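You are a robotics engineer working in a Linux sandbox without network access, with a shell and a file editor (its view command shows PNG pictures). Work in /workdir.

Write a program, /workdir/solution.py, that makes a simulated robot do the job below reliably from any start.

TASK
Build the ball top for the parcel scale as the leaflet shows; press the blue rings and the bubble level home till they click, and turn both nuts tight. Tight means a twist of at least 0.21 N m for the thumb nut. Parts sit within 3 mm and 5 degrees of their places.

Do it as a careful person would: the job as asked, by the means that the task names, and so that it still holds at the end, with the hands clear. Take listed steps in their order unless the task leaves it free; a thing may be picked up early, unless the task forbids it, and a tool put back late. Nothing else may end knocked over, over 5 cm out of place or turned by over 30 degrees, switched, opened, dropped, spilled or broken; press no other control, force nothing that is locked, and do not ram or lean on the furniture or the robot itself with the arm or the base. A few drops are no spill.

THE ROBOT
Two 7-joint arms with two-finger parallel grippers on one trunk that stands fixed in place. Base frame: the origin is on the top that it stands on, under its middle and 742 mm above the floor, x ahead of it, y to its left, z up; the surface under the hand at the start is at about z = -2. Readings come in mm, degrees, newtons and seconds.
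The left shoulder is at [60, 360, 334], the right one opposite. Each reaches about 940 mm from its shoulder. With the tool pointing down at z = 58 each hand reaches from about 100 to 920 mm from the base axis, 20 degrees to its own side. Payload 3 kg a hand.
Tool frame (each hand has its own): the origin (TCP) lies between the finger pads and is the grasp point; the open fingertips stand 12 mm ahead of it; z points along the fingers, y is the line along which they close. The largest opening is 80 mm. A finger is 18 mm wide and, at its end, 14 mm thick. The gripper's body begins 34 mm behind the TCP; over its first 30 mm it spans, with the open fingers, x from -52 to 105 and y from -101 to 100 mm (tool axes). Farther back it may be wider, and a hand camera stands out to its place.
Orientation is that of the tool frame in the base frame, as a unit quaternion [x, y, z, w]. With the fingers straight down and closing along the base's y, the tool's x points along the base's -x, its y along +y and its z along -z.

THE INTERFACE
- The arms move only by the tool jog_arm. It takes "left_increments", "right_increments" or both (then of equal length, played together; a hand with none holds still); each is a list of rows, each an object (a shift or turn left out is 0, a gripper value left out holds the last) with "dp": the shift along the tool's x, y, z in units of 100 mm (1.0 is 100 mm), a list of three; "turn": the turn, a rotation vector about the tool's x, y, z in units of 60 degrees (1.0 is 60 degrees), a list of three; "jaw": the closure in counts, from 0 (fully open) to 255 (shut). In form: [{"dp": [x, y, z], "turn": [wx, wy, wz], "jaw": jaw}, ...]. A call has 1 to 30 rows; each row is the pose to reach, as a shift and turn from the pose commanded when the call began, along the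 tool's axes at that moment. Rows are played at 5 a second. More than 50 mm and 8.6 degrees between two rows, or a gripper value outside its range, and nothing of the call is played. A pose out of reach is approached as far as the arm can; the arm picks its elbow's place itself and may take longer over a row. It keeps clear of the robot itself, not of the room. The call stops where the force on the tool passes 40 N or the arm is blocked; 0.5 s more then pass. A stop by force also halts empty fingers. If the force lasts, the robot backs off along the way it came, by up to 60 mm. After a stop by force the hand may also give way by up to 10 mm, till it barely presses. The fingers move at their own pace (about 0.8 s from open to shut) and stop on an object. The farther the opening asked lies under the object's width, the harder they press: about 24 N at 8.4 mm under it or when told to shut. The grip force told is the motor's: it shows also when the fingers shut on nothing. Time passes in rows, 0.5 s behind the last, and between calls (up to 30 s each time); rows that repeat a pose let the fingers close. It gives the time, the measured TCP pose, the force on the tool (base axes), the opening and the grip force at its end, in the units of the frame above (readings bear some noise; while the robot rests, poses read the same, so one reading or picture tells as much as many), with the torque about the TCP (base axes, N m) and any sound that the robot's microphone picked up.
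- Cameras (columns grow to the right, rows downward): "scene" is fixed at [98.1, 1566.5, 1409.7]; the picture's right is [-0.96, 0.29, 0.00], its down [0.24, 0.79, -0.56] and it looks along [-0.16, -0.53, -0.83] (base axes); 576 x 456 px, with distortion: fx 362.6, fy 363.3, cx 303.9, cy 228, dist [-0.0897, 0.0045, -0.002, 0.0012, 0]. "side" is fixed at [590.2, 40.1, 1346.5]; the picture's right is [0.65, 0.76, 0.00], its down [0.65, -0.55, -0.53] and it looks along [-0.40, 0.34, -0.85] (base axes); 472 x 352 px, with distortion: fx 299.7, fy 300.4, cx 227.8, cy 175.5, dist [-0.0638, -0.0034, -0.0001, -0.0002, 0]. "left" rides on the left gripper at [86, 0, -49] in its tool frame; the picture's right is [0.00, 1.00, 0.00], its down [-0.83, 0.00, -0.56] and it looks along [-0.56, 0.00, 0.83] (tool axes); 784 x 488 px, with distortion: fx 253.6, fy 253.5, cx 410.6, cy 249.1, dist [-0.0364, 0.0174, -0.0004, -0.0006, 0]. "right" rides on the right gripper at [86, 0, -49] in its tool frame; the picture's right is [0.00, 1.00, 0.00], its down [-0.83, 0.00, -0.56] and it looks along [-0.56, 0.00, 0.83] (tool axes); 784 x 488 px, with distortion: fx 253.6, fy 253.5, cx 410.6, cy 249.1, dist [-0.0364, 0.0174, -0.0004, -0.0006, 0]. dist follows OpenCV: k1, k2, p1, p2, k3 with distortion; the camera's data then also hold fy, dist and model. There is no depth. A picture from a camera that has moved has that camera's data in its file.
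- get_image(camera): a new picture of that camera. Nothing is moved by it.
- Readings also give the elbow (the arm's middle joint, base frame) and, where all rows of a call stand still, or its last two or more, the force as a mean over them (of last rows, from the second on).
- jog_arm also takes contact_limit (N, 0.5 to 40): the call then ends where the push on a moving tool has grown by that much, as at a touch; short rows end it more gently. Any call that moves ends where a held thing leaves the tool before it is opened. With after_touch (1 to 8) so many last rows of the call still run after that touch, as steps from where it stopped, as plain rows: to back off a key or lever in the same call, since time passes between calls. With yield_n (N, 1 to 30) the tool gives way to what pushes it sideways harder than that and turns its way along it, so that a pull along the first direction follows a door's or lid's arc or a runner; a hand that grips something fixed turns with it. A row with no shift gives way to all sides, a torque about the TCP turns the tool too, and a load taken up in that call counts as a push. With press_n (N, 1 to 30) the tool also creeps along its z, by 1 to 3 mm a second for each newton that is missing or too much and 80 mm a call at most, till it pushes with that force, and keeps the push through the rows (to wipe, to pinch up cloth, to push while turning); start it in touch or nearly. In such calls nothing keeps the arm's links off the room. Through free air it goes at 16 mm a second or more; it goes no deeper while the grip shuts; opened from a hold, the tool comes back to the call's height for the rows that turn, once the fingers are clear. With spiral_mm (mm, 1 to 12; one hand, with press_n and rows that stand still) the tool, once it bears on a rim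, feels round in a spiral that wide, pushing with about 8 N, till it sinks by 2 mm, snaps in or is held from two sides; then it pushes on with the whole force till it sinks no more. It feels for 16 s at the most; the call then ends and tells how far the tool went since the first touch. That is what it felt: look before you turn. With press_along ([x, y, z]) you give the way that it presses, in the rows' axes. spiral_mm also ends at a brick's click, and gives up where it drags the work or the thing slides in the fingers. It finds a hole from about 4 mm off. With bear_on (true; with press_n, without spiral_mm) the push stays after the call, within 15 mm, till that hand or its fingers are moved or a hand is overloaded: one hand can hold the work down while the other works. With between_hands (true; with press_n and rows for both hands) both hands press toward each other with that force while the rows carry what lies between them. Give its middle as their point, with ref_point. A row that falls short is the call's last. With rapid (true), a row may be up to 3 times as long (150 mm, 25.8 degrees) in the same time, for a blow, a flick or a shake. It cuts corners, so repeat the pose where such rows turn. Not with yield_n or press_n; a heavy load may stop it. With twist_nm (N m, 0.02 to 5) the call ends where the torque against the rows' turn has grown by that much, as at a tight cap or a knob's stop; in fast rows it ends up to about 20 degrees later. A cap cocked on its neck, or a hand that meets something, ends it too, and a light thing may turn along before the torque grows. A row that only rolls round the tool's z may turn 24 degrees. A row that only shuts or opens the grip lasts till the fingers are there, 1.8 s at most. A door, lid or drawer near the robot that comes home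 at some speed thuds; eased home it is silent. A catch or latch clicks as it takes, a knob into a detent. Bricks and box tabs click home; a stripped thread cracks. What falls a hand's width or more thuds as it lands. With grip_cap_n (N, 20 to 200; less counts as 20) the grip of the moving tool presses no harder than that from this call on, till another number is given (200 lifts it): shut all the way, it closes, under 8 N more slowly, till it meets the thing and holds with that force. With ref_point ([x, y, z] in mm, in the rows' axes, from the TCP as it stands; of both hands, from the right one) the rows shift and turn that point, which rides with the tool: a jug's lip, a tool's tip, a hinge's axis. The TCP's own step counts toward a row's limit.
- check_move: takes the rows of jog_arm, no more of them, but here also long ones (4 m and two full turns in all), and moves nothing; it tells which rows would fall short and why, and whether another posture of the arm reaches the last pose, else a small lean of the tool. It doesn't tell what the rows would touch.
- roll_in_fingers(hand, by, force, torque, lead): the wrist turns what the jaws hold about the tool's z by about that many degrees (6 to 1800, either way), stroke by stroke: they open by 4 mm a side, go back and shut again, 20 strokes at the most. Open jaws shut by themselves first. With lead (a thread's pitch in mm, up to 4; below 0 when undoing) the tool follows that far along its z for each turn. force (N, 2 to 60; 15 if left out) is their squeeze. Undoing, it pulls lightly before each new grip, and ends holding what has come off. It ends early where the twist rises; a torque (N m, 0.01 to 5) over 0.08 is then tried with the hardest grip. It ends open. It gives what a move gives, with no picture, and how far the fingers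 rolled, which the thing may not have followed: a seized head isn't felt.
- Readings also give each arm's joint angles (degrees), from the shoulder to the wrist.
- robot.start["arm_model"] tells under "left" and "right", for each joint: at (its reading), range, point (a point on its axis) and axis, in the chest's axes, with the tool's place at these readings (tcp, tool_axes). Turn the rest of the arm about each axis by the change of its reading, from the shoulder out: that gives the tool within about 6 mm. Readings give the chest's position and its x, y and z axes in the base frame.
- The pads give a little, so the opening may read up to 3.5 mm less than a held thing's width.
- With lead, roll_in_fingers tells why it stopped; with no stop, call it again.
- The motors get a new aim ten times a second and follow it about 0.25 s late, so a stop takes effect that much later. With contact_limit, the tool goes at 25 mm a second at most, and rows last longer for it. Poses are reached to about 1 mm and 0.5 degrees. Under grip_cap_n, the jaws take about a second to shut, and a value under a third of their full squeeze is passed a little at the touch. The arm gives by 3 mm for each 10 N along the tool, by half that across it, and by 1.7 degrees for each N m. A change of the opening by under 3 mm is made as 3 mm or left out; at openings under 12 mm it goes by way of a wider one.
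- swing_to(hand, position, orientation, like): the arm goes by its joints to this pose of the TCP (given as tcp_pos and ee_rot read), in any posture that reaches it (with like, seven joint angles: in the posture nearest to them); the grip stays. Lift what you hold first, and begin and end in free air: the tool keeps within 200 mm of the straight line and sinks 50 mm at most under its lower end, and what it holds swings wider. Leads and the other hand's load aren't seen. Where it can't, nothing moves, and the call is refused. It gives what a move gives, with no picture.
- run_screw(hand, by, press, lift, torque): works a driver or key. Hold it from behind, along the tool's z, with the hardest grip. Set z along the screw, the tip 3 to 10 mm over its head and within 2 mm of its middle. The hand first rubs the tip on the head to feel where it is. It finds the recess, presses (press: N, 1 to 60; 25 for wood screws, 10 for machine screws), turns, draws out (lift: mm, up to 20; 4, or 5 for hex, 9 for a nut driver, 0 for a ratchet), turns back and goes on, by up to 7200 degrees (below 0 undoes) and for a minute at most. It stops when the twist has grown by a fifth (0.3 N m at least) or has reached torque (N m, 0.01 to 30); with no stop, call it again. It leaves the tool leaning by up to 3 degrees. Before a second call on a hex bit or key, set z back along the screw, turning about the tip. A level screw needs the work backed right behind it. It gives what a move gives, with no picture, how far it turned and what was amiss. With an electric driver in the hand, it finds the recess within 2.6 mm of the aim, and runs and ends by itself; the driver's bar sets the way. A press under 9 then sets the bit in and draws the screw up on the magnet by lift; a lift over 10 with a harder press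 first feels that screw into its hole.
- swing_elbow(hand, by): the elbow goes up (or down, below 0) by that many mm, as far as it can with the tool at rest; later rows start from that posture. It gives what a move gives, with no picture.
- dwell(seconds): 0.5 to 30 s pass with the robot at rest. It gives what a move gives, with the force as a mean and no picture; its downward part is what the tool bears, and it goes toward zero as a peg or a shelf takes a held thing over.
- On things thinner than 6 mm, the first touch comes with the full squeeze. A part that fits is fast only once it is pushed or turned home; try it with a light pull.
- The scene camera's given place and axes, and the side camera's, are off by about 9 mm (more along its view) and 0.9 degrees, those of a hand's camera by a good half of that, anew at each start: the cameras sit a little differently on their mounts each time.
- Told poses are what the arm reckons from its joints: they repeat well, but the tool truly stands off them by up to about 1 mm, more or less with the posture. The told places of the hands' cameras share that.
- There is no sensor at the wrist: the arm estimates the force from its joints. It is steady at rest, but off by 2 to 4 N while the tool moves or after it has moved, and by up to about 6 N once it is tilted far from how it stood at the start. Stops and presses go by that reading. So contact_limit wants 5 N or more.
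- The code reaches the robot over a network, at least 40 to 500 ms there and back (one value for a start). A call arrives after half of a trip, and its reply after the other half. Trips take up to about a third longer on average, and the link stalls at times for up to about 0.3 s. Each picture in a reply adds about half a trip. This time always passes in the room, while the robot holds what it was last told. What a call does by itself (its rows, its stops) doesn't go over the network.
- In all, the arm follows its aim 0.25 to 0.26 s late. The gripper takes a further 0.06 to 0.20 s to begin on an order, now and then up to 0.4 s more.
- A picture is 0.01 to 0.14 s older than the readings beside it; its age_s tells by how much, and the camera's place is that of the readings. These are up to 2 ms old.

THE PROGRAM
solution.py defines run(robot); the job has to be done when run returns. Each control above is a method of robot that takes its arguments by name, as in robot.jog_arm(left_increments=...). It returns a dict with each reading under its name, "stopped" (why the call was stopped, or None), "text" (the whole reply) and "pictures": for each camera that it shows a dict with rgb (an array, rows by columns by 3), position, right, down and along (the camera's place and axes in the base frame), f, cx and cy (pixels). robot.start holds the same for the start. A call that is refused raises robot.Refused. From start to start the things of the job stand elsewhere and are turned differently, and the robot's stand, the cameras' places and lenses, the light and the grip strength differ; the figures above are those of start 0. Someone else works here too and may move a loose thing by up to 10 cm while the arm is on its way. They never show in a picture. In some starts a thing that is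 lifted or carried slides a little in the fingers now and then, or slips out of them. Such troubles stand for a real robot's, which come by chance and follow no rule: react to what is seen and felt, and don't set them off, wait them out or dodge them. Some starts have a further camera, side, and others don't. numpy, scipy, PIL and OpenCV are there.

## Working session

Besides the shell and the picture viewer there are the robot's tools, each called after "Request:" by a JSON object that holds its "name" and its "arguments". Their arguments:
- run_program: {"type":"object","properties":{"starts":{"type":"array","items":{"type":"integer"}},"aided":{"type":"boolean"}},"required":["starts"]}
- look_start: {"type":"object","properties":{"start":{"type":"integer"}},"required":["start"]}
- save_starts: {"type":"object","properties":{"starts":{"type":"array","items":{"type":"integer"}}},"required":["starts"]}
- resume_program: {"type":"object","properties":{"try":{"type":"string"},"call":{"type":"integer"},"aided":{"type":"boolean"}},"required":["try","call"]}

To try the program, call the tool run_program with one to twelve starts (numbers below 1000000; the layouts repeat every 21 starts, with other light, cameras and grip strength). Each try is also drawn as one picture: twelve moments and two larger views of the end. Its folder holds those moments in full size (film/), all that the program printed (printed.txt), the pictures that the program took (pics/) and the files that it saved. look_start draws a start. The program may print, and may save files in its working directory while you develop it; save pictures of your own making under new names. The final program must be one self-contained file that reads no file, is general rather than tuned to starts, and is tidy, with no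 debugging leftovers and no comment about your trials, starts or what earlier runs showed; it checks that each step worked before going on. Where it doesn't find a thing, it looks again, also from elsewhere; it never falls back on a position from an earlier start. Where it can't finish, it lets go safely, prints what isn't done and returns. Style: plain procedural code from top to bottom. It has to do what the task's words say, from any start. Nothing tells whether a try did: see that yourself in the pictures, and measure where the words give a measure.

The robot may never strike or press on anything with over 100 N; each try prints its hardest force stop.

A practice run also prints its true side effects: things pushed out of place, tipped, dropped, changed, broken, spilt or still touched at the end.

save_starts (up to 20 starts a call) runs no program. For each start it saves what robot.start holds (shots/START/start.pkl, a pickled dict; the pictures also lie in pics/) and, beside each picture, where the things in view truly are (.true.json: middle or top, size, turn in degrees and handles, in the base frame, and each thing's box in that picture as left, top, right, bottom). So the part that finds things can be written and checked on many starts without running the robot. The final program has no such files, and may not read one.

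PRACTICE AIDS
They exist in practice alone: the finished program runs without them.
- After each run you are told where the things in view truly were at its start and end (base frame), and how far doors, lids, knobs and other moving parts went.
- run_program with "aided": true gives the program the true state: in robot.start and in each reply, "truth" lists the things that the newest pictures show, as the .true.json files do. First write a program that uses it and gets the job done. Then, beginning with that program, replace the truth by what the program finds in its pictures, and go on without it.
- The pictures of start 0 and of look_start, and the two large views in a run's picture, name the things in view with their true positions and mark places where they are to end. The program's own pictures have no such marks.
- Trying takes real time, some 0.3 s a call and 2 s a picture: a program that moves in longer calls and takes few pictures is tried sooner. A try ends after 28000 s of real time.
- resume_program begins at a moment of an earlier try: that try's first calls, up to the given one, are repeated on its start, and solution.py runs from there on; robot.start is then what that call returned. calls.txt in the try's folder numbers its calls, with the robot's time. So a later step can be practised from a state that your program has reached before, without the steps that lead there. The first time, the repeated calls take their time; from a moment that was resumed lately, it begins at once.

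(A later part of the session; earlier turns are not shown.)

```bash
cd /workdir && cat src/00_head.py src/10_geometry.py src/20_planning.py
```

```text
"""Builds the ball top: cups, balls, rings, bubble level, stop bar and thumb nuts, in the leaflet's order.

Lengths are in mm, angles in degrees, places in the base frame unless a name says otherwise.
"""
from collections import namedtuple
from types import SimpleNamespace

import cv2
import numpy as np
from scipy.optimize import least_squares
from scipy.spatial.transform import Rotation

UP = np.array([0.0, 0.0, 1.0])
TOOL_DOWN = np.diag([-1.0, 1.0, -1.0])

# The right arm as (link offset, joint offset, twist) per joint; the left arm is its mirror image.
LINKS = [(0, 334, 0), (0, 0, -90), (0, 316, 90), (82.5, 0, 90), (-82.5, 384, -90), (0, 0, 90), (88, 207, 90)]
JOINT_SIGN = np.array([1, 1, 1, -1, 1, -1, 1])
JOINT_ZERO = np.array([0, 0, 0, 0, 0, 180, 180])
JOINT_RANGE = np.array([[-164, -99, -164, 6, -164, -33, -209], [164, 99, 164, 174, 164, 179, 119]], float)
EASY_POSTURE = np.array([0, -10, 0, 130, 0, 50, -20], float)
SIDE = {"left": 1, "right": -1}
OTHER = {"left": "right", "right": "left"}
# Spheres that wrap an arm: (link, x, y, z in that link's frame, radius). Link 6 is the tool frame.
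SPHERES = np.array([
    (0, 0, -75, 0, 62), (0, 0, -30, -20, 62), (0, 0, -35, -70, 60), (0, 0, -5, -120, 60), (0, 0, 0, -170, 60),
    (1, 0, 0, 75, 62), (1, 0, -20, 30, 62), (1, 0, -70, 35, 60), (1, 0, -120, 5, 60), (1, 0, -170, 0, 60),
    (2, 0, 0, -100, 60), (2, 30, 25, -50, 58), (2, 82, 60, 0, 57),
    (3, 0, 0, 0, 57), (3, 0, 0, 60, 57), (3, -50, 45, 25, 58), (3, -82, 95, 0, 60),
    (4, 0, 0, -220, 60), (4, 0, 50, -175, 50), (4, 0, 80, -125, 36), (4, 0, 90, -70, 38), (4, 0, 70, 0, 60),
    (5, 0, 0, 0, 54), (5, 85, -10, 0, 52), (5, 85, 35, 0, 54),
    (6, 0, 0, -135, 52), (6, 0, 55, -125, 36), (6, 0, -55, -125, 36), (6, 0, 72, -66, 40), (6, 0, -72, -66, 40),
    (6, 0, 25, -66, 42), (6, 0, -25, -66, 42), (6, 50, 0, -85, 28), (6, 90, 0, -62, 34), (6, -40, 0, -42, 28),
    (6, 0, 0, -15, 32)], float)
FIRST_WRIST_SPHERE, FIRST_HAND_SPHERE = 20, 25
# Spheres for the arms' bases and for the mast between them; the mast's are slimmer by the margin that it doesn't need.
FIXED_SPHERES = np.array(
    [(x, y, z, r) for y in (360, -360) for x, z, r in ((60, 35, 74), (60, 95, 68), (-20, 40, 85))]
    + [(0, 0, 10, 40), (-130, 0, 890, 90)]
    + [(-15 - 0.24 * rise, 0, 100 + rise, 20) for rise in range(0, 800, 40)], float)
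# What the hand keeps off round the bases and the mast's foot: (x, y, half length, half width, rounding, top).
BODY_BLOCKS = [(60, 360, 0, 0, 102, 125), (60, -360, 0, 0, 102, 125), (0, 0, 0, 0, 64, 50), (0, 0, 0, 0, 50, 90),
               (-30, 0, 98, 20, 6, 105)]
SWING_MARGIN, JOG_MARGIN = 38.0, 16.0
CAMERA_IN_TOOL, CAMERA_SLANT = np.array([86.0, 0.0, -49.0]), 34.0
MOUNT_TURN = 0.5
# The edges of a wide open finger's dark block that the hand's camera sees, in the tool frame.
BLOCK_EDGES = [((6.9, 43, 11), (6.9, 49.5, 11)), ((-6.9, 42, -6.5), (-6.9, 47, -6.5)),
               ((6.9, 50.55, 10), (6.9, 50.55, -4.5))]
FINGERTIP, FINGER_POINTS = 12.0, 42
LIFT, HOVER = 80.0, 50.0

# Height maps of the bench.
CELL, MAP_CORNER, MAP_SHAPE = 3.0, np.array([-450.0, -900.0]), (600, 780)
MARGINS = (0, 3, 7, 14, 28)
# What each of the margins costs a plan when the fingers or the palm don't keep it.
COLLISION = 100.0
FINGER_CRAMP, PALM_CRAMP = [COLLISION, 2.8, 0.8, 0.3, 0.1], [COLLISION, 7, 3, 1.1, 0.4]
TALLEST_THING, WALL_HEIGHT = 360.0, 3000.0
# Where the survey looks, as seen from the platter: ahead, to the left, and the camera's yaw and slant.
HIGH_SPOTS = [(240 + 45 * (-1) ** k, 480 - 120 * k, 8 * k - 32, 26) for k in range(9)]
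LOW_SPOTS = ([(-130 - 45 * (-1) ** k, 105 * k - 315, 36 - 12 * k, 4) for k in range(7)] + [(-40, 370, -20, 12)]
             + [(120 - 45 * (-1) ** k, 360 - 103 * k, 0, 16) for k in range(8)])
GAP_SPOTS = [(190, 330, -50, 12), (270, 270, -75, 12)]
HIGH_SURVEY, LOW_SURVEY = 560.0, 330.0

# The platter, in its own frame; heights count from the bench.
PLATTER_HALF, PLATTER_TOP, STUD_TOP = np.array([120.0, 85.0]), 30.0, 67.0
CUP_HOLES = [(-80, 20), (80, 20), (0, -8), (-80, -52), (80, -52)]
LEVEL_HOLE, BAR_SPOT = (0, -63), (0, 70)
STUDS = [(-90, 70), (90, 70)]
CUP_HOLE_RADIUS, LEVEL_HOLE_RADIUS = 15.35, 10.5

# The parts. One with a length can only be gripped across it. A part is gripped at the height grip over its base, and
# then the opening reads width. Its base first meets the platter or what is on it at the height entry, and ends at the
# height seat; it can be set in with the hand pitched up to lean. Rims are circles (radius, height, half), of which the
# near half shows (1), the far half (-1) or all (0).
Kind = namedtuple("Kind", "length radius height width grip spots entry seat lean rims pitches",
                  defaults=([], 0, 0, -1, [], (0, 12, -12, 24, -24, -33, 36, 46, 56)))
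KINDS = {
    "cup": Kind(length=0, radius=19.0, height=32.0, width=31.0, grip=37.5, spots=CUP_HOLES, entry=30.0, seat=10.0,
                lean=24, rims=[(12.75, 31.4, 0), (15.7, 31.9, -1), (14.75, 2.2, 1)]),
    "ball": Kind(length=0, radius=12.5, height=25.0, width=23.5, grip=17.5, spots=CUP_HOLES, entry=42.0, seat=25.5,
                 lean=24),
    "ring": Kind(length=0, radius=20.0, height=11.5, width=38.6, grip=15.5, spots=CUP_HOLES, entry=44.0, seat=33.0,
                 lean=12, rims=[(11.3, 11.5, 0), (18.7, 11.3, -1), (19.9, 0.1, 1)]),
    "level": Kind(length=0, radius=10.0, height=20.0, width=18.8, grip=25.0, spots=[LEVEL_HOLE], entry=30.0, seat=20.0,
                  lean=12, rims=[(7.6, 19.8, 0), (9.6, 19.7, -1), (9.7, 0.8, 1)]),
    "bar": Kind(length=220.0, radius=10.0, height=26.0, width=19.6, grip=22.0, spots=[BAR_SPOT], entry=67.0, seat=30.0,
                lean=24),
    "nut": Kind(length=0, radius=14.5, height=16.0, width=28.0, grip=18.0, spots=STUDS, entry=67.0, seat=56.0,
                lean=0, rims=[(3.1, 16, 0), (13.9, 15.3, -1), (14.05, 5.7, 1)]),
    "fallen cup": Kind(length=26.0, radius=19.0, height=38.0, width=37.0, grip=17.0, pitches=(-24, -33, 36, 46, 56)),
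    "fallen bar": Kind(length=220.0, radius=13.0, height=20.0, width=25.6, grip=17.0, pitches=(0, -12, -24, -33))}
# The cup as a stack of cylinders (radius, bottom, top), and its pose when it lies with its mouth toward x.
CUP_STEPS, FALLEN_CUP = [(15, 0, 20), (19, 20, 23), (16, 23, 32)], np.array([-23.4, 0, 14.0, 0, 77])
BAR_HALF, BAR_HOLE = 110.0, 90.0
CLICKING = ("ring", "level")
GLINT_HEIGHT, LEAST_SCORE = 18.7, 0.5
NUT_OPENING, TIGHT = 38.0, 0.21


class Unfinished(Exception):
    """A step can't be done; the text says which."""


# ---------------------------------------------------------------- geometry and kinematics

def unit(v):
    v = np.asarray(v, float)
    return v / (np.linalg.norm(v, axis=-1, keepdims=True) + 1e-12)


def turn(vector):
    """The rotation matrix of a rotation vector."""
    return Rotation.from_rotvec(vector, degrees=True).as_matrix()


def turn_vector(matrix):
    return Rotation.from_matrix(matrix).as_rotvec(degrees=True)


def tool_axes(yaw, pitch=0.0):
    """Fingers down, the camera facing along yaw; a positive pitch makes the camera look more steeply."""
    return turn([0, 0, yaw]) @ turn([0, pitch, 0]) @ TOOL_DOWN


def heading(v):
    return np.degrees(np.arctan2(v[1], v[0]))


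def shoulder(hand):
    return np.array([60.0, 360.0 * SIDE[hand], 0.0])


def link_frames(hand, joints):
    """Origins (n, 7, 3) and axes (n, 7, 3, 3) of the links; the last link is the tool."""
    angles = np.radians(np.atleast_2d(joints) * JOINT_SIGN + JOINT_ZERO) * -SIDE[hand]
    cos, sin = np.cos(angles)[..., None], np.sin(angles)[..., None]
    x, y, z = np.eye(3)[:, None] * np.ones((len(angles), 1))
    origin, origins, axes = shoulder(hand), [], []
    for i, (offset, length, twist) in enumerate(LINKS):
        if twist:
            way = np.sign(twist) * -SIDE[hand]
            y, z = way * z, -way * y
        origin = origin + offset * x + length * z
        x, y = cos[:, i] * x + sin[:, i] * y, cos[:, i] * y - sin[:, i] * x
        origins.append(origin)
        axes.append(np.stack([x, y, z], -1))
    return np.stack(origins, 1), np.stack(axes, 1)


def solve_joints(hand, joints, places, axes, steps, ease=0.0):
    """Damped inverse kinematics for many poses at once; ease draws the joints away from their ends."""
    joints = np.array(np.atleast_2d(joints), float)
    low, high = JOINT_RANGE[0] + 1.5, JOINT_RANGE[1] - 1.5
    for step in range(steps + 1):
        origins, frames = link_frames(hand, joints)
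        twist = np.radians(turn_vector(axes @ frames[:, 6].transpose(0, 2, 1)))
        error = np.hstack([(places - origins[:, 6]) / 300, twist])
        if step == steps:
            break
        spin = frames[..., 2] * (JOINT_SIGN * -SIDE[hand])[:, None]
        effect = np.concatenate([np.cross(spin, origins[:, 6:] - origins) / 300, spin], 2)
        drift = np.zeros_like(joints)
        if step < steps - 6:
            push = np.clip(low + 20 - joints, 0, None) - np.clip(joints - high + 20, 0, None)
            drift = ease * np.radians(push + (EASY_POSTURE - joints) * [0, 0.1, 0.3, 0, 0.1, 0, 0])
        wanted = error - np.einsum("njk,nj->nk", effect, drift)
        normal = effect.transpose(0, 2, 1) @ effect + 3e-4 * np.eye(6)
        change = np.degrees(drift + (effect @ np.linalg.solve(normal, wanted[..., None]))[..., 0])
        change /= np.maximum(np.abs(change).max(1, keepdims=True) / 20, 1)
        joints = np.clip(joints + change, low, high)
    return joints, np.linalg.norm(error, axis=1) < 0.001


def arm_spheres(hand, origins, frames):
    link, local = SPHERES[:, 0].astype(int), SPHERES[:, 1:4] * [1, -SIDE[hand], 1]
    return origins[:, link] + (frames[:, link] @ local[..., None])[..., 0]


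# ---------------------------------------------------------------- clearance and planning

def cells(points):
    index = np.rint((np.asarray(points)[..., :2] - MAP_CORNER) / CELL).astype(int)
    return np.clip(index[..., 0], 0, MAP_SHAPE[0] - 1), np.clip(index[..., 1], 0, MAP_SHAPE[1] - 1)


def map_points():
    return MAP_CORNER + CELL * np.stack(np.indices(MAP_SHAPE), -1)


def grow(heights, radius):
    reach = np.arange(-int(radius / CELL + 0.5), int(radius / CELL + 0.5) + 1) * CELL
    return cv2.dilate(heights, (np.hypot(*np.meshgrid(reach, reach)) <= radius + CELL / 2).astype(np.uint8))


def set_obstacles(w, heights):
    """Keeps a height map, grown by each of the margins for the hand and by a link's radius for the arm."""
    heights = heights.astype(np.float32)
    w.hand_maps = [grow(heights, margin) for margin in MARGINS]
    w.arm_map = np.maximum(grow(heights, 40) + 62, grow(heights, 66) + 35)


def hand_outline(opening):
    """Points on the underside and the flanks of the hand, in the tool frame."""
    finger = [(0, 12), (7, 12), (14, 12), (14, 0), (15, -10), (21, -22), (28, -34)]
    camera = [(42, -76), (57, -70), (72, -54), (80, -47), (89, -41), (99, -56), (110, -72)]
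    points = [(x, s * (opening / 2 + y), z) for s in (1, -1) for x in (-9, 0, 9) for y, z in finger]
    points += [(x, y, -34) for x in (-16, -5, 5, 16) for y in np.linspace(-90, 90, 17)]
    points += [(x, y, -52) for x in (-22, 22) for y in np.linspace(-92, 92, 25)]
    points += [(x, y, -52) for x in (-20, -7, 7, 20) for y in (-102, 102)]
    points += [(x, y, -90) for x in (-26, 26) for y in (-100, -70, -40, 40, 70, 100)]
    points += [(x, y, z) for y in (-16, -5, 5, 16) for x, z in camera]
    points += [(x, y, -35) for x in (-29, -41, -53) for y in (-15, -5, 5, 15)]
    return np.array(points, float)


def intrusions(w, places, axes, outline, below):
    """For each margin and each tool pose, how many points of the outline come nearer than that to a thing.

    The share below of each margin also counts downward.
    """
    points = places[:, None] + outline @ axes.transpose(0, 2, 1)
    index, height = cells(points), points[..., 2] - w.bench
    return np.array([(height - below * margin <= grown[index]).sum(1) for margin, grown in zip(MARGINS, w.hand_maps)])


def hand_room(w, places, axes, outline, below=0.7):
    """For each tool pose, how many of the margins the outline keeps from all things; 0 is a collision."""
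    return (intrusions(w, places, axes, outline, below) == 0).sum(0)


def sphere_gap(centres, radii, others, other_radii):
    square = (centres ** 2).sum(-1)[..., None] + (others ** 2).sum(-1)[..., None, :]
    distance = np.sqrt(np.maximum(square - 2 * centres @ np.swapaxes(others, -1, -2), 0))
    return (distance - radii[:, None] - other_radii).min((-1, -2))


def arm_gap(w, hand, joints, other_joints, margin=SWING_MARGIN):
    """For each posture, the least gap from the arm to the room and, beyond the margin, to the robot's other parts."""
    centres, radii = arm_spheres(hand, *link_frames(hand, joints)), SPHERES[:, 4]
    other = arm_spheres(OTHER[hand], *link_frames(OTHER[hand], other_joints))[0]
    wrist, palm = FIRST_WRIST_SPHERE, FIRST_HAND_SPHERE
    links = centres[:, 10:palm + 1]
    return np.min([sphere_gap(centres[:, wrist:], radii[wrist:], centres[:, :10], radii[:10]) - margin,
                   sphere_gap(centres[:, palm:], radii[palm:], centres[:, 10:19], radii[10:19]),
                   sphere_gap(centres[:, 10:], radii[10:], FIXED_SPHERES[:, :3], FIXED_SPHERES[:, 3]) - margin,
                   sphere_gap(centres[:, 10:], radii[10:], other, radii) - margin,
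                   (links[..., 2] - w.bench - w.arm_map[cells(links)]).min(1)], 0)


def joints_of(w, hand):
    return np.array(w.reading[hand + "_joint angles"], float)


def pose_of(w, hand):
    return np.array(w.reading[hand + "_tcp_pos"], float), Rotation.from_quat(w.reading[hand + "_ee_rot"]).as_matrix()


def rest_posture(w, hand):
    """The hand drawn in high over its own shoulder, without swinging it round; one that holds something stays put."""
    if len(w.load[hand]):
        return joints_of(w, hand)
    bearing = np.clip(-SIDE[hand] * heading(pose_of(w, hand)[0] - shoulder(hand)), -90, 60)
    return np.array([bearing, -45.0, 0.0, 105.0, 0.0, 120.0, 0.0])


def find_postures(w, hand, places, axes, seeds=14):
    """Clear postures for tool poses; gives the index of each one's pose, and its joints."""
    index = np.repeat(np.arange(len(places)), seeds)
    start = EASY_POSTURE + w.random.uniform(-1, 1, (len(index), 7)) * [0, 40, 90, 30, 160, 40, 0]
    start[::seeds] = EASY_POSTURE
    start[:, 0] = -SIDE[hand] * heading((places[index] - shoulder(hand)).T) - start[:, 2]
    roll = start[:, 0] + start[:, 2] - start[:, 4] + SIDE[hand] * heading(-axes[index, :, 0].T)
    start[:, 6] = (roll + 225) % 360 - 225
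    start[1::seeds] = joints_of(w, hand)
    joints, good = solve_joints(hand, start, places[index], axes[index], 45, ease=0.3)
    good &= arm_gap(w, hand, joints, rest_posture(w, OTHER[hand]), JOG_MARGIN) > 2
    return index[good], joints[good]


def rate_postures(w, hand, low, retreat=()):
    """The postures after the tool has gone through the retreat's shifts, and how awkward each is; infinite if barred."""
    (origins, frames), resting = link_frames(hand, low), rest_posture(w, OTHER[hand])
    high, gap, good = low, np.inf, np.ones(len(low), bool)
    for shift in retreat:
        gap = np.minimum(gap, arm_gap(w, hand, high, resting, JOG_MARGIN))
        high, reached = solve_joints(hand, high, origins[:, 6] + shift, frames[:, 6], 4)
        good &= reached
    gap = np.minimum(gap, arm_gap(w, hand, high, resting))
    spare = np.minimum(np.minimum(low, high) - JOINT_RANGE[0], JOINT_RANGE[1] - np.maximum(low, high))
    bend = np.minimum(low, high)[:, 3]
    good &= (gap > 2) & (spare.min(1) > 2) & (bend > 36) & (np.abs(high - low).max(1) < 50)
    for posture in w.dead_ends[hand]:
        good &= np.abs(high - posture).max(1) > 25
    cost = (np.clip(1 - spare / [20, 20, 20, 8, 20, 12, 25], 0, 1).sum(1) + np.clip(1 - gap / 30, 0, 1)
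            + np.clip((55 - bend) / 20, 0, 1) + np.abs(high - low).max(1) / 100
            + np.abs(high[:, [2, 4]]).sum(1) / 120 + np.abs(high - joints_of(w, hand)).max(1) / 300)
    return high, np.where(good, cost, np.inf)


def retreats(rise, roundabout):
    """Ways out from a pose, each with its cost: straight up, and if wanted also higher, or half as high and aside."""
    for factor in (1, 2, 3.5) if roundabout else (1,):
        yield factor - 1, np.linspace(0, factor * rise * UP, int(3 + 2 * factor))[1:]
    for aside in circle(rise * UP, 80, 8)[:, 0] if roundabout else ():
        yield 6, np.vstack([rise / 4 * UP, np.linspace(rise / 2 * UP, aside, 5)])


def cramp(w, places, axes, opening):
    """For each tool pose, what the lack of room round the hand costs."""
    fingers, palm = np.split(hand_outline(opening), [FINGER_POINTS])
    counts = np.vstack([intrusions(w, places, axes, fingers, 0), intrusions(w, places, axes, palm, 0.3)])
    return (FINGER_CRAMP + PALM_CRAMP) @ ((counts > 0) + counts / 100)


def best_pose(w, hand, places, axes, costs, opening, rise, roundabout=False, unwound=0.0):
    """The cheapest of some tool poses that has room for the hand, a posture for the arm and a way out; or None.

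    With unwound, postures are preferred from which the wrist can go on turning clockwise.
    """
    outline, best = hand_outline(opening), None
    costs = costs + cramp(w, places, axes, opening)
    order = np.argsort(costs)[:np.sum(costs < COLLISION)]
    order = order[np.linalg.norm(places[order] - 207 * axes[order, :, 2] - shoulder(hand) - 334 * UP, axis=1) < 815]
    for batch in (order[k:k + 36] for k in range(0, min(len(order), 360), 36)):
        if best and best.cost < costs[batch[0]] + 0.5:
            break
        index, low = find_postures(w, hand, places[batch], axes[batch])
        index = batch[index]
        for extra, retreat in retreats(rise, roundabout) if len(index) else ():
            if best and best.cost < costs[index].min() + extra + 0.5:
                break
            high, cost = rate_postures(w, hand, low, retreat)
            cost += costs[index] + extra + unwound * (JOINT_RANGE[1, 6] - SIDE[hand] * high[:, 6]) / 100
            cost += 1.5 * cramp(w, places[index] + retreat[-1], axes[index], opening)
            for shift in retreat[retreat[:, :2].any(1)]:
                cost[hand_room(w, places[index] + shift, axes[index], outline) < 3] = np.inf
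            if cost.min() < (best.cost if best else np.inf):
                k = index[cost.argmin()]
                best = SimpleNamespace(hand=hand, index=k, place=places[k], axes=axes[k], opening=opening,
                                       joints=high[cost.argmin()], retreat=retreat, cost=cost.min())
    return best


def way_cost(w, hand, stops, outline, ends):
    """The cost of swinging through some postures on a way between two ends; infinite if something is in the way."""
    sweeps = np.abs(np.diff(stops, axis=0)).max(1)
    legs = [ends] + [np.linspace(a, b, int(sweep) + 3) for a, b, sweep in zip(stops, stops[1:], sweeps)]
    joints = np.vstack(legs)
    origins, frames = link_frames(hand, joints)
    room = hand_room(w, origins[:, 6], frames[:, 6], outline)
    if (room < np.where(np.abs(joints[:, None] - ends).max(2) < 8, np.minimum(room[:2], 3), 4).min(1)).any():
        return np.inf
    gap, heights = arm_gap(w, hand, joints, joints_of(w, OTHER[hand])), origins[:, 6, 2]
    if gap.min() < min(10, *gap[:2] - 1) or heights.max() > max(600, *heights[:2]) + 50:
        return np.inf
    for track in np.split(origins[:, 6], np.cumsum([len(leg) for leg in legs]))[1:-1]:
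        astray = np.linalg.norm(track - np.linspace(track[0], track[-1], len(track)), axis=1).max()
        if astray > 180 or track[:, 2].min() < track[[0, -1], 2].min() - 40:
            return np.inf
    return sweeps.sum() / 100 + 0.5 * len(stops) + heights.max() / 100 + 2 * np.mean(room < 5)


def search_way(w, hand, ends, outline):
    """Grows trees of clear swings from both ends till they meet; gives the postures to swing through, or None."""
    def clear(first, second):
        return np.isfinite(way_cost(w, hand, np.array([first, second]), outline, ends))

    trees, paths = [[ends[:1]], [ends[1:]]], [None, None]
    for count in range(1200):
        target = ends[0] + w.random.random(7) * (ends[1] - ends[0])
        target[1:6] += w.random.random() * (EASY_POSTURE - target)[1:6]
        target = np.clip(target + w.random.normal(0, 25, 7), JOINT_RANGE[0] + 5, JOINT_RANGE[1] - 5)
        for side in (count % 2, 1 - count % 2):
            path = min(trees[side], key=lambda branch: np.linalg.norm(branch[-1] - target))
            for stop in np.linspace(path[-1], target, int(np.abs(target - path[-1]).max() / 15) + 2)[1:]:
                if not clear(path[-1], stop):
                    break
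                path = np.vstack([path, stop])
                trees[side].append(path)
            target, paths[side] = path[-1], path
        if np.allclose(paths[0][-1], paths[1][-1]):
            way, kept = np.vstack([paths[0][:-1], paths[1][::-1]]), [0]
            while kept[-1] < len(way) - 1:
                onward = range(len(way) - 1, kept[-1], -1)
                kept.append(next((k for k in onward if clear(way[kept[-1]], way[k])), onward[-1]))
            return way[kept[1:]]
    return None


def find_way(w, hand, goal, outline, detour=False):
    """Postures to swing through to reach the goal: straight, over raised poses or by a detour; None if there are none."""
    ends = np.array([joints_of(w, hand), goal])
    if not detour and np.isfinite(way_cost(w, hand, ends, outline, ends)):
        return ends[1:]
    between = np.array([ends[0], ends.mean(0), ends[1]])
    origins, frames = link_frames(hand, between)
    ways, raised = [], [between]
    for rise in (35, 80, 160, 260):
        lifted = solve_joints(hand, raised[-1], origins[:, 6] + rise * UP, frames[:, 6], 12)[0]
        raised.append(lifted)
        ways += [lifted[pick] for pick in ([0], [1], [2], [0, 2], [0, 1, 2]) if not detour]
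    for spread in (0, 8, 16, 30):
        for _ in range(50 if spread else 0):
            lifted = raised[w.random.integers(1, len(raised))].copy()
            lifted[1, 1:6] += w.random.random() * (EASY_POSTURE - lifted[1])[1:6]
            lifted[1] = np.clip(lifted[1] + w.random.normal(0, spread, 7), JOINT_RANGE[0] + 5, JOINT_RANGE[1] - 5)
            ways.append(lifted[[w.random.random() < 0.5, True, w.random.random() < 0.5]])
        costs = [way_cost(w, hand, np.vstack([ends[:1], way, ends[1:]]), outline, ends) for way in ways]
        if np.isfinite(costs).any():
            return np.vstack([ways[int(np.argmin(costs))], ends[1:]])
    return search_way(w, hand, ends, outline)
```

```bash
cd /workdir && cat src/30_motion.py src/70_pick.py
```

```text
# ---------------------------------------------------------------- motion

def jaw_counts(opening):
    return int(np.clip(round(255 * (1 - opening / 80)), 0, 255))


def play(w, hand, rows, **options):
    """Plays rows, keeps track of the commanded pose and tells whether they all ran."""
    place, axes = w.aim[hand]
    w.reading = w.robot.jog_arm(**{hand + "_increments": rows}, **options)
    w.clicked |= any(sound in str(w.reading.get("heard")) for sound in ("snap", "click"))
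    whole = not w.reading["stopped"] and "out of reach" not in w.reading["text"]
    shift = axes @ np.array(rows[-1].get("dp", (0, 0, 0))) * 100
    if whole and "press_n" not in options:
        w.aim[hand] = place + shift, axes @ turn(np.array(rows[-1].get("turn", (0, 0, 0))) * 60)
    elif "on the row's line" in w.reading["text"] and "twist_nm" not in options:
        w.aim[hand] = place + unit(shift) * (unit(shift) @ (pose_of(w, hand)[0] - place)), axes
    else:
        w.aim[hand] = pose_of(w, hand)
    return whole


def move(w, hand, place, axes=None, speed=150.0, opening=None, **options):
    """Goes straight to a pose, at a speed in mm a second."""
    while True:
        start, start_axes = w.aim[hand]
        shift = start_axes.T @ (place - start)
        twist = np.zeros(3) if axes is None else turn_vector(start_axes.T @ axes)
        count = int(max(np.linalg.norm(shift) * 5 / speed, np.linalg.norm(twist) / 8)) + 1
        rows = [{"dp": (shift * k / count / 100).tolist(), "turn": (twist * k / count / 60).tolist()}
                for k in range(1, min(count, 30) + 1)]
        if opening is not None:
            rows[0]["jaw"] = jaw_counts(opening)
        whole = play(w, hand, rows, **options)
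        if count <= 30 or not whole:
            return whole


def shift_by(w, hand, shift, **options):
    return move(w, hand, w.aim[hand][0] + shift, **options)


def steer(w, hand, place, axes, **options):
    """Like move, but makes up for how far the tool now stands off its commanded pose."""
    (aimed, aimed_axes), (told, told_axes) = w.aim[hand], pose_of(w, hand)
    return move(w, hand, place + aimed - told, aimed_axes @ told_axes.T @ axes, **options)


def set_opening(w, hand, opening):
    play(w, hand, [{"jaw": jaw_counts(opening)}])
    return w.reading[hand + "_opening"]


def swing_leg(w, hand, joints, splits=3):
    """Swings straight to a posture, in shorter legs if the robot refuses; tells whether the tool got there."""
    origins, frames = link_frames(hand, joints)
    try:
        w.reading = w.robot.swing_to(hand=hand, position=origins[0, 6].tolist(), like=joints.tolist(),
                                     orientation=Rotation.from_matrix(frames[0, 6]).as_quat().tolist())
    except w.robot.Refused:
        halves = (joints_of(w, hand) + joints) / 2, joints
        return splits > 0 and all(swing_leg(w, hand, stop, splits - 1) for stop in halves)
    w.aim[hand] = pose_of(w, hand) if w.reading["stopped"] else (origins[0, 6], frames[0, 6])
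    return not w.reading["stopped"]


def swing(w, hand, goal):
    """Swings the arm, with whatever it holds, to a posture; tells whether it got there."""
    for attempt in range(4):
        outline = np.vstack([hand_outline(w.reading[hand + "_opening"]), w.load[hand]])
        way = find_way(w, hand, goal, outline, detour=attempt > 1)
        if way is None:
            w.dead_ends[hand].append(goal)
            return False
        for stop, joints in enumerate(way, 1):
            if not swing_leg(w, hand, joints):
                break
            if stop == len(way):
                return True
            planned, taken = link_frames(hand, [joints, joints_of(w, hand)])[0]
            if np.abs(planned - taken).max() > 60:
                break
        if w.reading["stopped"]:
            return False
    return False


def park(w, hand):
    posture = rest_posture(w, hand)
    return np.abs(joints_of(w, hand) - posture).max() < 15 or swing(w, hand, posture)


def look_at(w, hand, spot, height, yaw, slant=12.0):
    """Takes a picture of a spot on the bench from that height, facing about along yaw; None if out of reach."""
    options = [(yaw + a, s) for a in (0, 20, -20, 45, -45, 80, -80, 125, -125, 180) for s in (slant, 0, 22, 36)]
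    axes = np.array([tool_axes(y, CAMERA_SLANT - 8 - s) for y, s in options])
    sight = np.array([turn([0, 0, y]) @ [np.tan(np.radians(s)), 0, -1] for y, s in options])
    places = np.array([spot[0], spot[1], w.bench]) - height * sight - axes @ CAMERA_IN_TOOL
    usable = np.flatnonzero(hand_room(w, places, axes, np.vstack([hand_outline(80), w.load[hand]])) >= 4)
    if not len(usable):
        return None
    index, joints = find_postures(w, hand, places[usable], axes[usable], seeds=6)
    cost = rate_postures(w, hand, joints)[1]
    cost += (np.abs(np.array(options) - [yaw, slant]) @ [1 / 30, 1 / 12])[usable[index]]
    for k in np.argsort(cost)[:min(4, np.isfinite(cost).sum())]:
        if swing(w, hand, joints[k]):
            return take_picture(w, hand)
    return None


# ---------------------------------------------------------------- picking up

def make_hold(kind, hand, pose, tool):
    """How a part at that pose lies in a hand at that pose."""
    return SimpleNamespace(kind=kind, hand=hand, offset=(pose[:3] - tool[0]) @ tool[1], axes=tool[1].T @ pose_axes(pose))


def held_pose(hold, tool):
    along = (tool[1] @ hold.axes)[:, 0]
    return np.array([*(tool[0] + tool[1] @ hold.offset), heading(along), -np.degrees(np.arcsin(along[2]))])


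def tool_for(hold, base, yaw):
    """The tool's pose that has the held part upright with its base at that place."""
    axes = turn([0, 0, yaw]) @ hold.axes.T
    return base - axes @ hold.offset, axes


def tip_depth(axes):
    """How far the fingers' lowest corner lies under the TCP."""
    return FINGERTIP * abs(axes[2, 2]) + 9 * abs(axes[2, 0])


def base_height(w, hold):
    return held_pose(hold, pose_of(w, hold.hand))[2] - w.bench


def note_load(w, hold):
    kind = KINDS[hold.kind]
    middles = np.arange(-100, 101, 10) if hold.kind == "bar" else [0]
    outline = np.vstack([circle((x, 0, z), kind.radius + 2, 8)[:, 0] for x in middles for z in (0, kind.height)])
    w.load[hold.hand] = hold.offset + outline @ hold.axes.T


def release_height(hold):
    """How low the part's base is taken: to its seat, but a ball only till the fingertips are near the cup's rim."""
    place, axes = tool_for(hold, np.zeros(3), 0)
    return KINDS["ball"].entry + 3 - place[2] + tip_depth(axes) if hold.kind == "ball" else KINDS[hold.kind].seat


def plan_setting(w, hold, spot):
    """From which side to bring a held part to its spot, or None."""
    yaws = np.arange(0, 360, 180 if hold.kind == "bar" else 10)
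    base = on_platter(w, spot, release_height(hold))
    places, axes = map(np.array, zip(*(tool_for(hold, base, w.platter[3] + yaw) for yaw in yaws)))
    off_middle = np.linalg.norm((places + axes @ CAMERA_IN_TOOL - w.platter[:3])[:, :2], axis=1)
    plan = best_pose(w, hold.hand, places, axes, (off_middle / 150) ** 2, KINDS[hold.kind].width + 9,
                     KINDS[hold.kind].entry + HOVER - release_height(hold), unwound=hold.kind == "nut")
    if plan:
        plan.yaw, plan.hold = yaws[plan.index], hold
    return plan


def plain_grasps(kind, pitch):
    """Grasps as rows of the TCP's x, y and z from the part's base, the hand's roll and its yaw.

    A fallen cup is taken with the wrist toward its mouth, and a fallen bar so that one end is free for the other hand.
    """
    yaws, slides = range(0, 360, 10), [0]
    if kind.endswith("bar"):
        yaws, slides = (0, 180), range(-96, 97 if kind == "bar" else -23, 24)
    if kind == "fallen cup":
        yaws = [180 * (pitch < 0)]
    height = KINDS[kind].grip - FINGERTIP + tip_depth(tool_axes(0, pitch))
    return np.array([(slide, 0, height, 0, yaw) for slide in slides for yaw in yaws])


def roomiest_grasps(w, part, pitch, opening):
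    """Varies each plain grasp bit by bit to gain room; gives the grasps, their tool poses and what the changes cost."""
    kind, plain = KINDS[part.kind], plain_grasps(part.kind, pitch)[:, None]
    most = np.array((3, opening / 2 - kind.radius - 3) + ((6, 12, 0) if kind.length else (3, 5, 8)))
    grasps, count = plain[:, 0], 500 // len(plain)
    for _ in range(10):
        changes = w.random.normal(0, 0.4, (len(plain), count, 5)) * (w.random.random((len(plain), count, 5)) < 0.4)
        changes[:, 0] = 0
        changes = np.clip(grasps[:, None] - plain + changes * most, -most * [1, 1, 0, 1, 1], most)
        grasps = (plain + changes).reshape(-1, 5)
        costs = (np.abs(plain[..., 0]) / 12 + np.abs(changes) @ [0.7, 0.15, 0.5, 0.4, 0.01]).ravel()
        frames = pose_axes(part.pose) @ turn(np.outer(grasps[:, 4], UP))
        places = part.pose[:3] + (frames @ grasps[:, :3, None])[..., 0]
        axes = frames @ turn(np.outer(grasps[:, 3], [1, 0, 0])) @ tool_axes(0, pitch)
        best = (costs + cramp(w, places, axes, opening)).reshape(-1, count).argmin(1) + count * np.arange(len(plain))
        grasps = grasps[best]
    return grasps, places[best], axes[best], costs[best]


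def plan_grasp(w, part, hand, pitch):
    """The best way for a hand to grasp a part with that pitch, or None; other openings are tried where they gain room."""
    radius, best, lowest = KINDS[part.kind].radius, None, COLLISION
    for opening, extra in ((2 * radius + 12, 0), (2 * radius + 6, 1.5), (80, 2)):
        if best and best.cost < extra + 2.5 or np.linalg.norm(part.pose[:3] - shoulder(hand)) > 1000:
            break
        grasps, places, axes, costs = roomiest_grasps(w, part, pitch, opening)
        totals = costs + extra + cramp(w, places, axes, opening)
        costs, lowest = np.where(totals < lowest, costs + extra, np.inf), np.minimum(lowest, totals)
        plan = best_pose(w, hand, places, axes, costs, opening, LIFT, roundabout=True)
        if plan and (not best or plan.cost < best.cost):
            best, centred = plan, grasps[plan.index, :3] * [1, 0, 1]
            best.hold = make_hold(part.kind, hand, np.zeros(5), (centred, tool_axes(0, pitch)))
            best.dbg = grasps[plan.index].round().astype(int), 0, [hand_room(w, best.place[None], best.axes[None], o, b)[0] for o, b in zip(np.split(hand_outline(opening), [FINGER_POINTS]), (0, .3))], best.retreat[-1].round()
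    return best


def choose_grasp(w, part, spot):
    """The best grasp of either hand; it is direct if the part can go to its spot without being put down first."""
    note_obstacles(w, but=part)
    best = None
    for hand in (w.main, OTHER[w.main]):
        for pitch in KINDS[part.kind].pitches:
            extra = abs(pitch) / 3 + 6 * (hand != w.main)
            plan = None if best and best.cost < extra + 0.5 else plan_grasp(w, part, hand, pitch)
            if plan:
                setting = abs(pitch) <= KINDS[part.kind].lean and plan_setting(w, plan.hold, spot)
                plan.direct = bool(setting)
                plan.cost += extra + (max(setting.cost - 4, 0) if setting else 8)
                best = plan if not best or plan.cost < best.cost else best
    note_obstacles(w)
    return best


def use_hand(w, hand):
    """Gets the other arm out of the way, and measures this hand's camera mount on the platter if that's still due."""
    park(w, OTHER[hand])
    if not w.mount[hand][3:].any():
        set_opening(w, hand, 80)
        bearing = heading(w.platter[:3] - shoulder(hand))
        views = [look_at(w, hand, w.platter, height, bearing + yaw, 22) for height, yaw in ((330, 0), (240, -30), (240, 30))]
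        views = list(filter(None, views))
        if views:
            measure_mount(views)
            fit_platter(w, views, w.platter, (0.5, 0.5, 0.5, 0.1, 0.001), calibrate=True)


def spot_again(w, part, view):
    """The pose of a part in a close picture, or None if it isn't about where it was."""
    pose = part.pose
    if KINDS[part.kind].length:
        pose, fit = likeliest_shift(part.kind, [view], pose, shift_grid(5, 5, 0), 3)
        pose, share = fit_part(part.kind, [view], pose, (3, 3, 1, 2, 0.01), (5, 3, 2))
        w.robot.note("   seen again", part.kind, round(share, 2), round(fit, 2), pose - part.pose)
        return pose if (fit > 0.12 if part.kind == "fallen cup" else share > 0.6) else None
    score = part_score(part.kind, [view], make_chart(pose, 35, 1.25), pose[2])[22:35, 22:35].max()
    pose, fit = likeliest_shift(part.kind, [view], pose, shift_grid(7, 7, 0), 0.5 if part.kind == "ball" else 3)
    if part.kind != "ball":
        pose = fit_part(part.kind, [view], pose, (2, 2, 0.5, 0.01, 0.01), (2, 2))[0]
    w.robot.note("   seen again", part.kind, round(score, 2), round(fit, 2), pose[:3] - part.pose[:3])
    return pose if fit + score / 4 > 0.33 else None


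def feel_down(w, hand, depth, speed=12.0, force=6):
    """Lowers the hand slowly; tells whether it went all the way without meeting that force."""
    return shift_by(w, hand, -depth * UP, speed=speed, contact_limit=force)


def grip(w, hand):
    play(w, hand, [{"jaw": 255}] * 2)
    return w.reading[hand + "_opening"]


def holding(w, hold):
    excess = w.reading[hold.hand + "_opening"] - KINDS[hold.kind].width
    return -9 < excess < 4 and "left the tool" not in w.reading["text"]


def let_go(w, hand, opening):
    play(w, hand, [{"jaw": jaw_counts(opening)}] * 3)
    w.load[hand] = np.zeros((0, 3))


def withdraw(w, plan, place):
    """Takes the hand out from a place along its planned retreat."""
    for shift in plan.retreat[[1, -1] if plan.retreat[:, :2].any() else [-1]]:
        move(w, plan.hand, place + shift, speed=80 if shift[2] < 1.5 * LIFT else 50)
        if "left the tool" in w.reading["text"]:
            move(w, plan.hand, place + shift, speed=50)


def reach_in(w, grasp, place, axes):
    """Lowers the open hand round a part, by feel where it is among things; tells whether it got there."""
    hand, outline = grasp.hand, place + hand_outline(grasp.opening) @ axes.T
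    if grasp.retreat[:, :2].any():
        free = LIFT / 2 - 8
        move(w, hand, place + LIFT / 2 * UP, axes, speed=25, contact_limit=10)
    else:
        free = (np.maximum(w.hand_maps[2][cells(outline)], 27) + w.bench - outline[:, 2]).max()
        free = min(free + 5, LIFT - 10)
        move(w, hand, place + (free + 8) * UP, axes, speed=80)
    if not w.reading["stopped"] and steer(w, hand, place + free * UP, axes, speed=30):
        feel_down(w, hand, pose_of(w, hand)[0][2] - place[2], speed=16)
    if pose_of(w, hand)[0][2] < place[2] - 0.7:
        shift_by(w, hand, 1.2 * UP)
    return np.linalg.norm(pose_of(w, hand)[0] - place) < 4.5


def pick_up(w, part, grasp):
    """Looks at the part from close above, grasps it and lifts it; gives how it is held, or None."""
    hand, hold, place = grasp.hand, grasp.hold, grasp.place
    use_hand(w, hand)
    set_opening(w, hand, grasp.opening)
    if not swing(w, hand, grasp.joints):
        return None
    near = grasp.retreat[-1, 2] < 1.5 * LIFT or feel_down(w, hand, grasp.retreat[-1, 2] - LIFT, speed=20, force=10)
    pose = spot_again(w, part, take_picture(w, hand)) if near else None
    if pose is not None:
        swivel = turn([0, 0, pose[3] - part.pose[3]])
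        place, axes, part.pose = pose[:3] + swivel @ (place - part.pose[:3]), swivel @ grasp.axes, pose
        near = reach_in(w, grasp, place, axes)
    if pose is None or not near:
        w.dead_ends[hand].append(grasp.joints)
        withdraw(w, grasp, place)
        return None
    if grip(w, hand) > KINDS[part.kind].width + 4 and part.kind == "cup":
        let_go(w, hand, grasp.opening)
        shift_by(w, hand, 2.5 * UP)
        grip(w, hand)
    hold.offset += (place - pose_of(w, hand)[0]) @ axes * [1, 0, 1]
    if holding(w, hold):
        w.parts = [other for other in w.parts if other is not part]
        note_load(w, hold)
        note_obstacles(w)
    else:
        let_go(w, hand, grasp.opening)
    withdraw(w, grasp, place)
    return hold if holding(w, hold) else None


def plain_hold(kind, hand, pitch=0, slide=0):
    return make_hold(kind, hand, np.zeros(5), (np.array([slide, 0, KINDS[kind].grip]), tool_axes(0, pitch)))


def plain_setting(w, kind, spot):
    """How either hand can best set a part of that kind on its spot, or None."""
    holds = [plain_hold(kind, hand, pitch) for pitch in KINDS[kind].pitches if abs(pitch) <= KINDS[kind].lean
             for hand in (w.main, OTHER[w.main])]
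    return next(filter(None, (plan_setting(w, hold, spot) for hold in holds)), None)


def put_down(w, hold, taker):
    """Sets a held part on a free patch of the bench within easy reach of the taker; tells whether it did."""
    hand, kind = hold.hand, KINDS[hold.kind]
    spots = make_chart(w.platter, 400, 25).points.reshape(-1, 2)
    spots = spots[spots @ w.wall[0] > w.front]
    spots = np.c_[spots, np.full(len(spots), w.bench + 1)]
    tools = [tool_for(hold, spots, yaw) for yaw in range(0, 360, 30)]
    places, axes = np.vstack([tool[0] for tool in tools]), np.repeat([tool[1] for tool in tools], len(spots), 0)
    costs = 4.0 * (len(MARGINS) - hand_room(w, places + 2 * UP, axes, w.load[hand], below=0)) ** 2
    costs += w.random.random(len(places)) + np.linalg.norm(places - w.aim[hand][0], axis=1) / 150
    costs += sum(((np.linalg.norm(places - shoulder(each), axis=1) - 540) / 130) ** 2 for each in (hand, taker))
    plan = best_pose(w, hand, places, axes, np.where(costs < 30, costs, np.inf), kind.width + 9, LIFT)
    if not plan or not swing(w, hand, plan.joints):
        return False
    move(w, hand, plan.place + 15 * UP, plan.axes, speed=80)
    feel_down(w, hand, 20)
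    if not holding(w, hold):
        return False
    pose = held_pose(hold, pose_of(w, hand))
    w.parts.append(SimpleNamespace(kind=hold.kind.split()[-1], pose=np.array([*pose[:2], w.bench, pose[3], 0]), score=2))
    let_go(w, hand, kind.width + 9)
    withdraw(w, plan, plan.place)
    note_obstacles(w)
    return True


def right_cup(w, hold):
    """Reckons a fallen cup as upright in the hand, so that putting it down pitches the hand the other way."""
    pitch = np.degrees(np.arcsin(hold.axes[0, 2]))
    axes = tool_axes(0, np.clip(pitch - np.sign(pitch) * FALLEN_CUP[4], -30, 46)).T
    hold.offset, hold.axes = hold.offset + 19 * hold.axes[:, 2] + FALLEN_CUP[0] * axes[:, 2], axes
    note_load(w, hold)
    return hold


def right_bar(w, hold):
    """Holds the fallen bar out sideways, so that it is upright, and takes it from above with the other hand."""
    giver, taker = hold.hand, OTHER[hold.hand]
    places = np.array([(x, 0, z) for x in (260, 320) for z in (150, 250, 380)], float)
    sideways = np.repeat([turn([-90 * SIDE[giver], 0, 0]) @ TOOL_DOWN], len(places), 0)
    costs = places[:, 2] / 100 + 5 * (len(MARGINS) - hand_room(w, places, sideways, w.load[giver]))
    offer = best_pose(w, giver, places, sideways, costs, 80, 10)
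    if not offer or not swing(w, giver, offer.joints):
        return hold
    place, axes = pose_of(w, giver)
    middle, along = place + axes @ (hold.offset + 10 * hold.axes[:, 2]), axes @ hold.axes[:, 0]
    taken = plain_hold("bar", taker, slide=along @ (middle - place) - 115)
    grasp, axes = tool_for(taken, middle - 13 * UP, heading(-along))
    plan = best_pose(w, taker, grasp[None], axes[None], np.zeros(1), 60, LIFT)
    set_opening(w, taker, 60)
    if plan and swing(w, taker, plan.joints):
        if feel_down(w, taker, LIFT, speed=20, force=10) and grip(w, taker) and holding(w, taken):
            let_go(w, giver, 60)
            shift_by(w, giver, -100 * w.aim[giver][1][:, 2], speed=80)
            note_load(w, taken)
            park(w, giver)
            return taken
        let_go(w, taker, 60)
        withdraw(w, plan, grasp)
    park(w, taker)
    return hold
```

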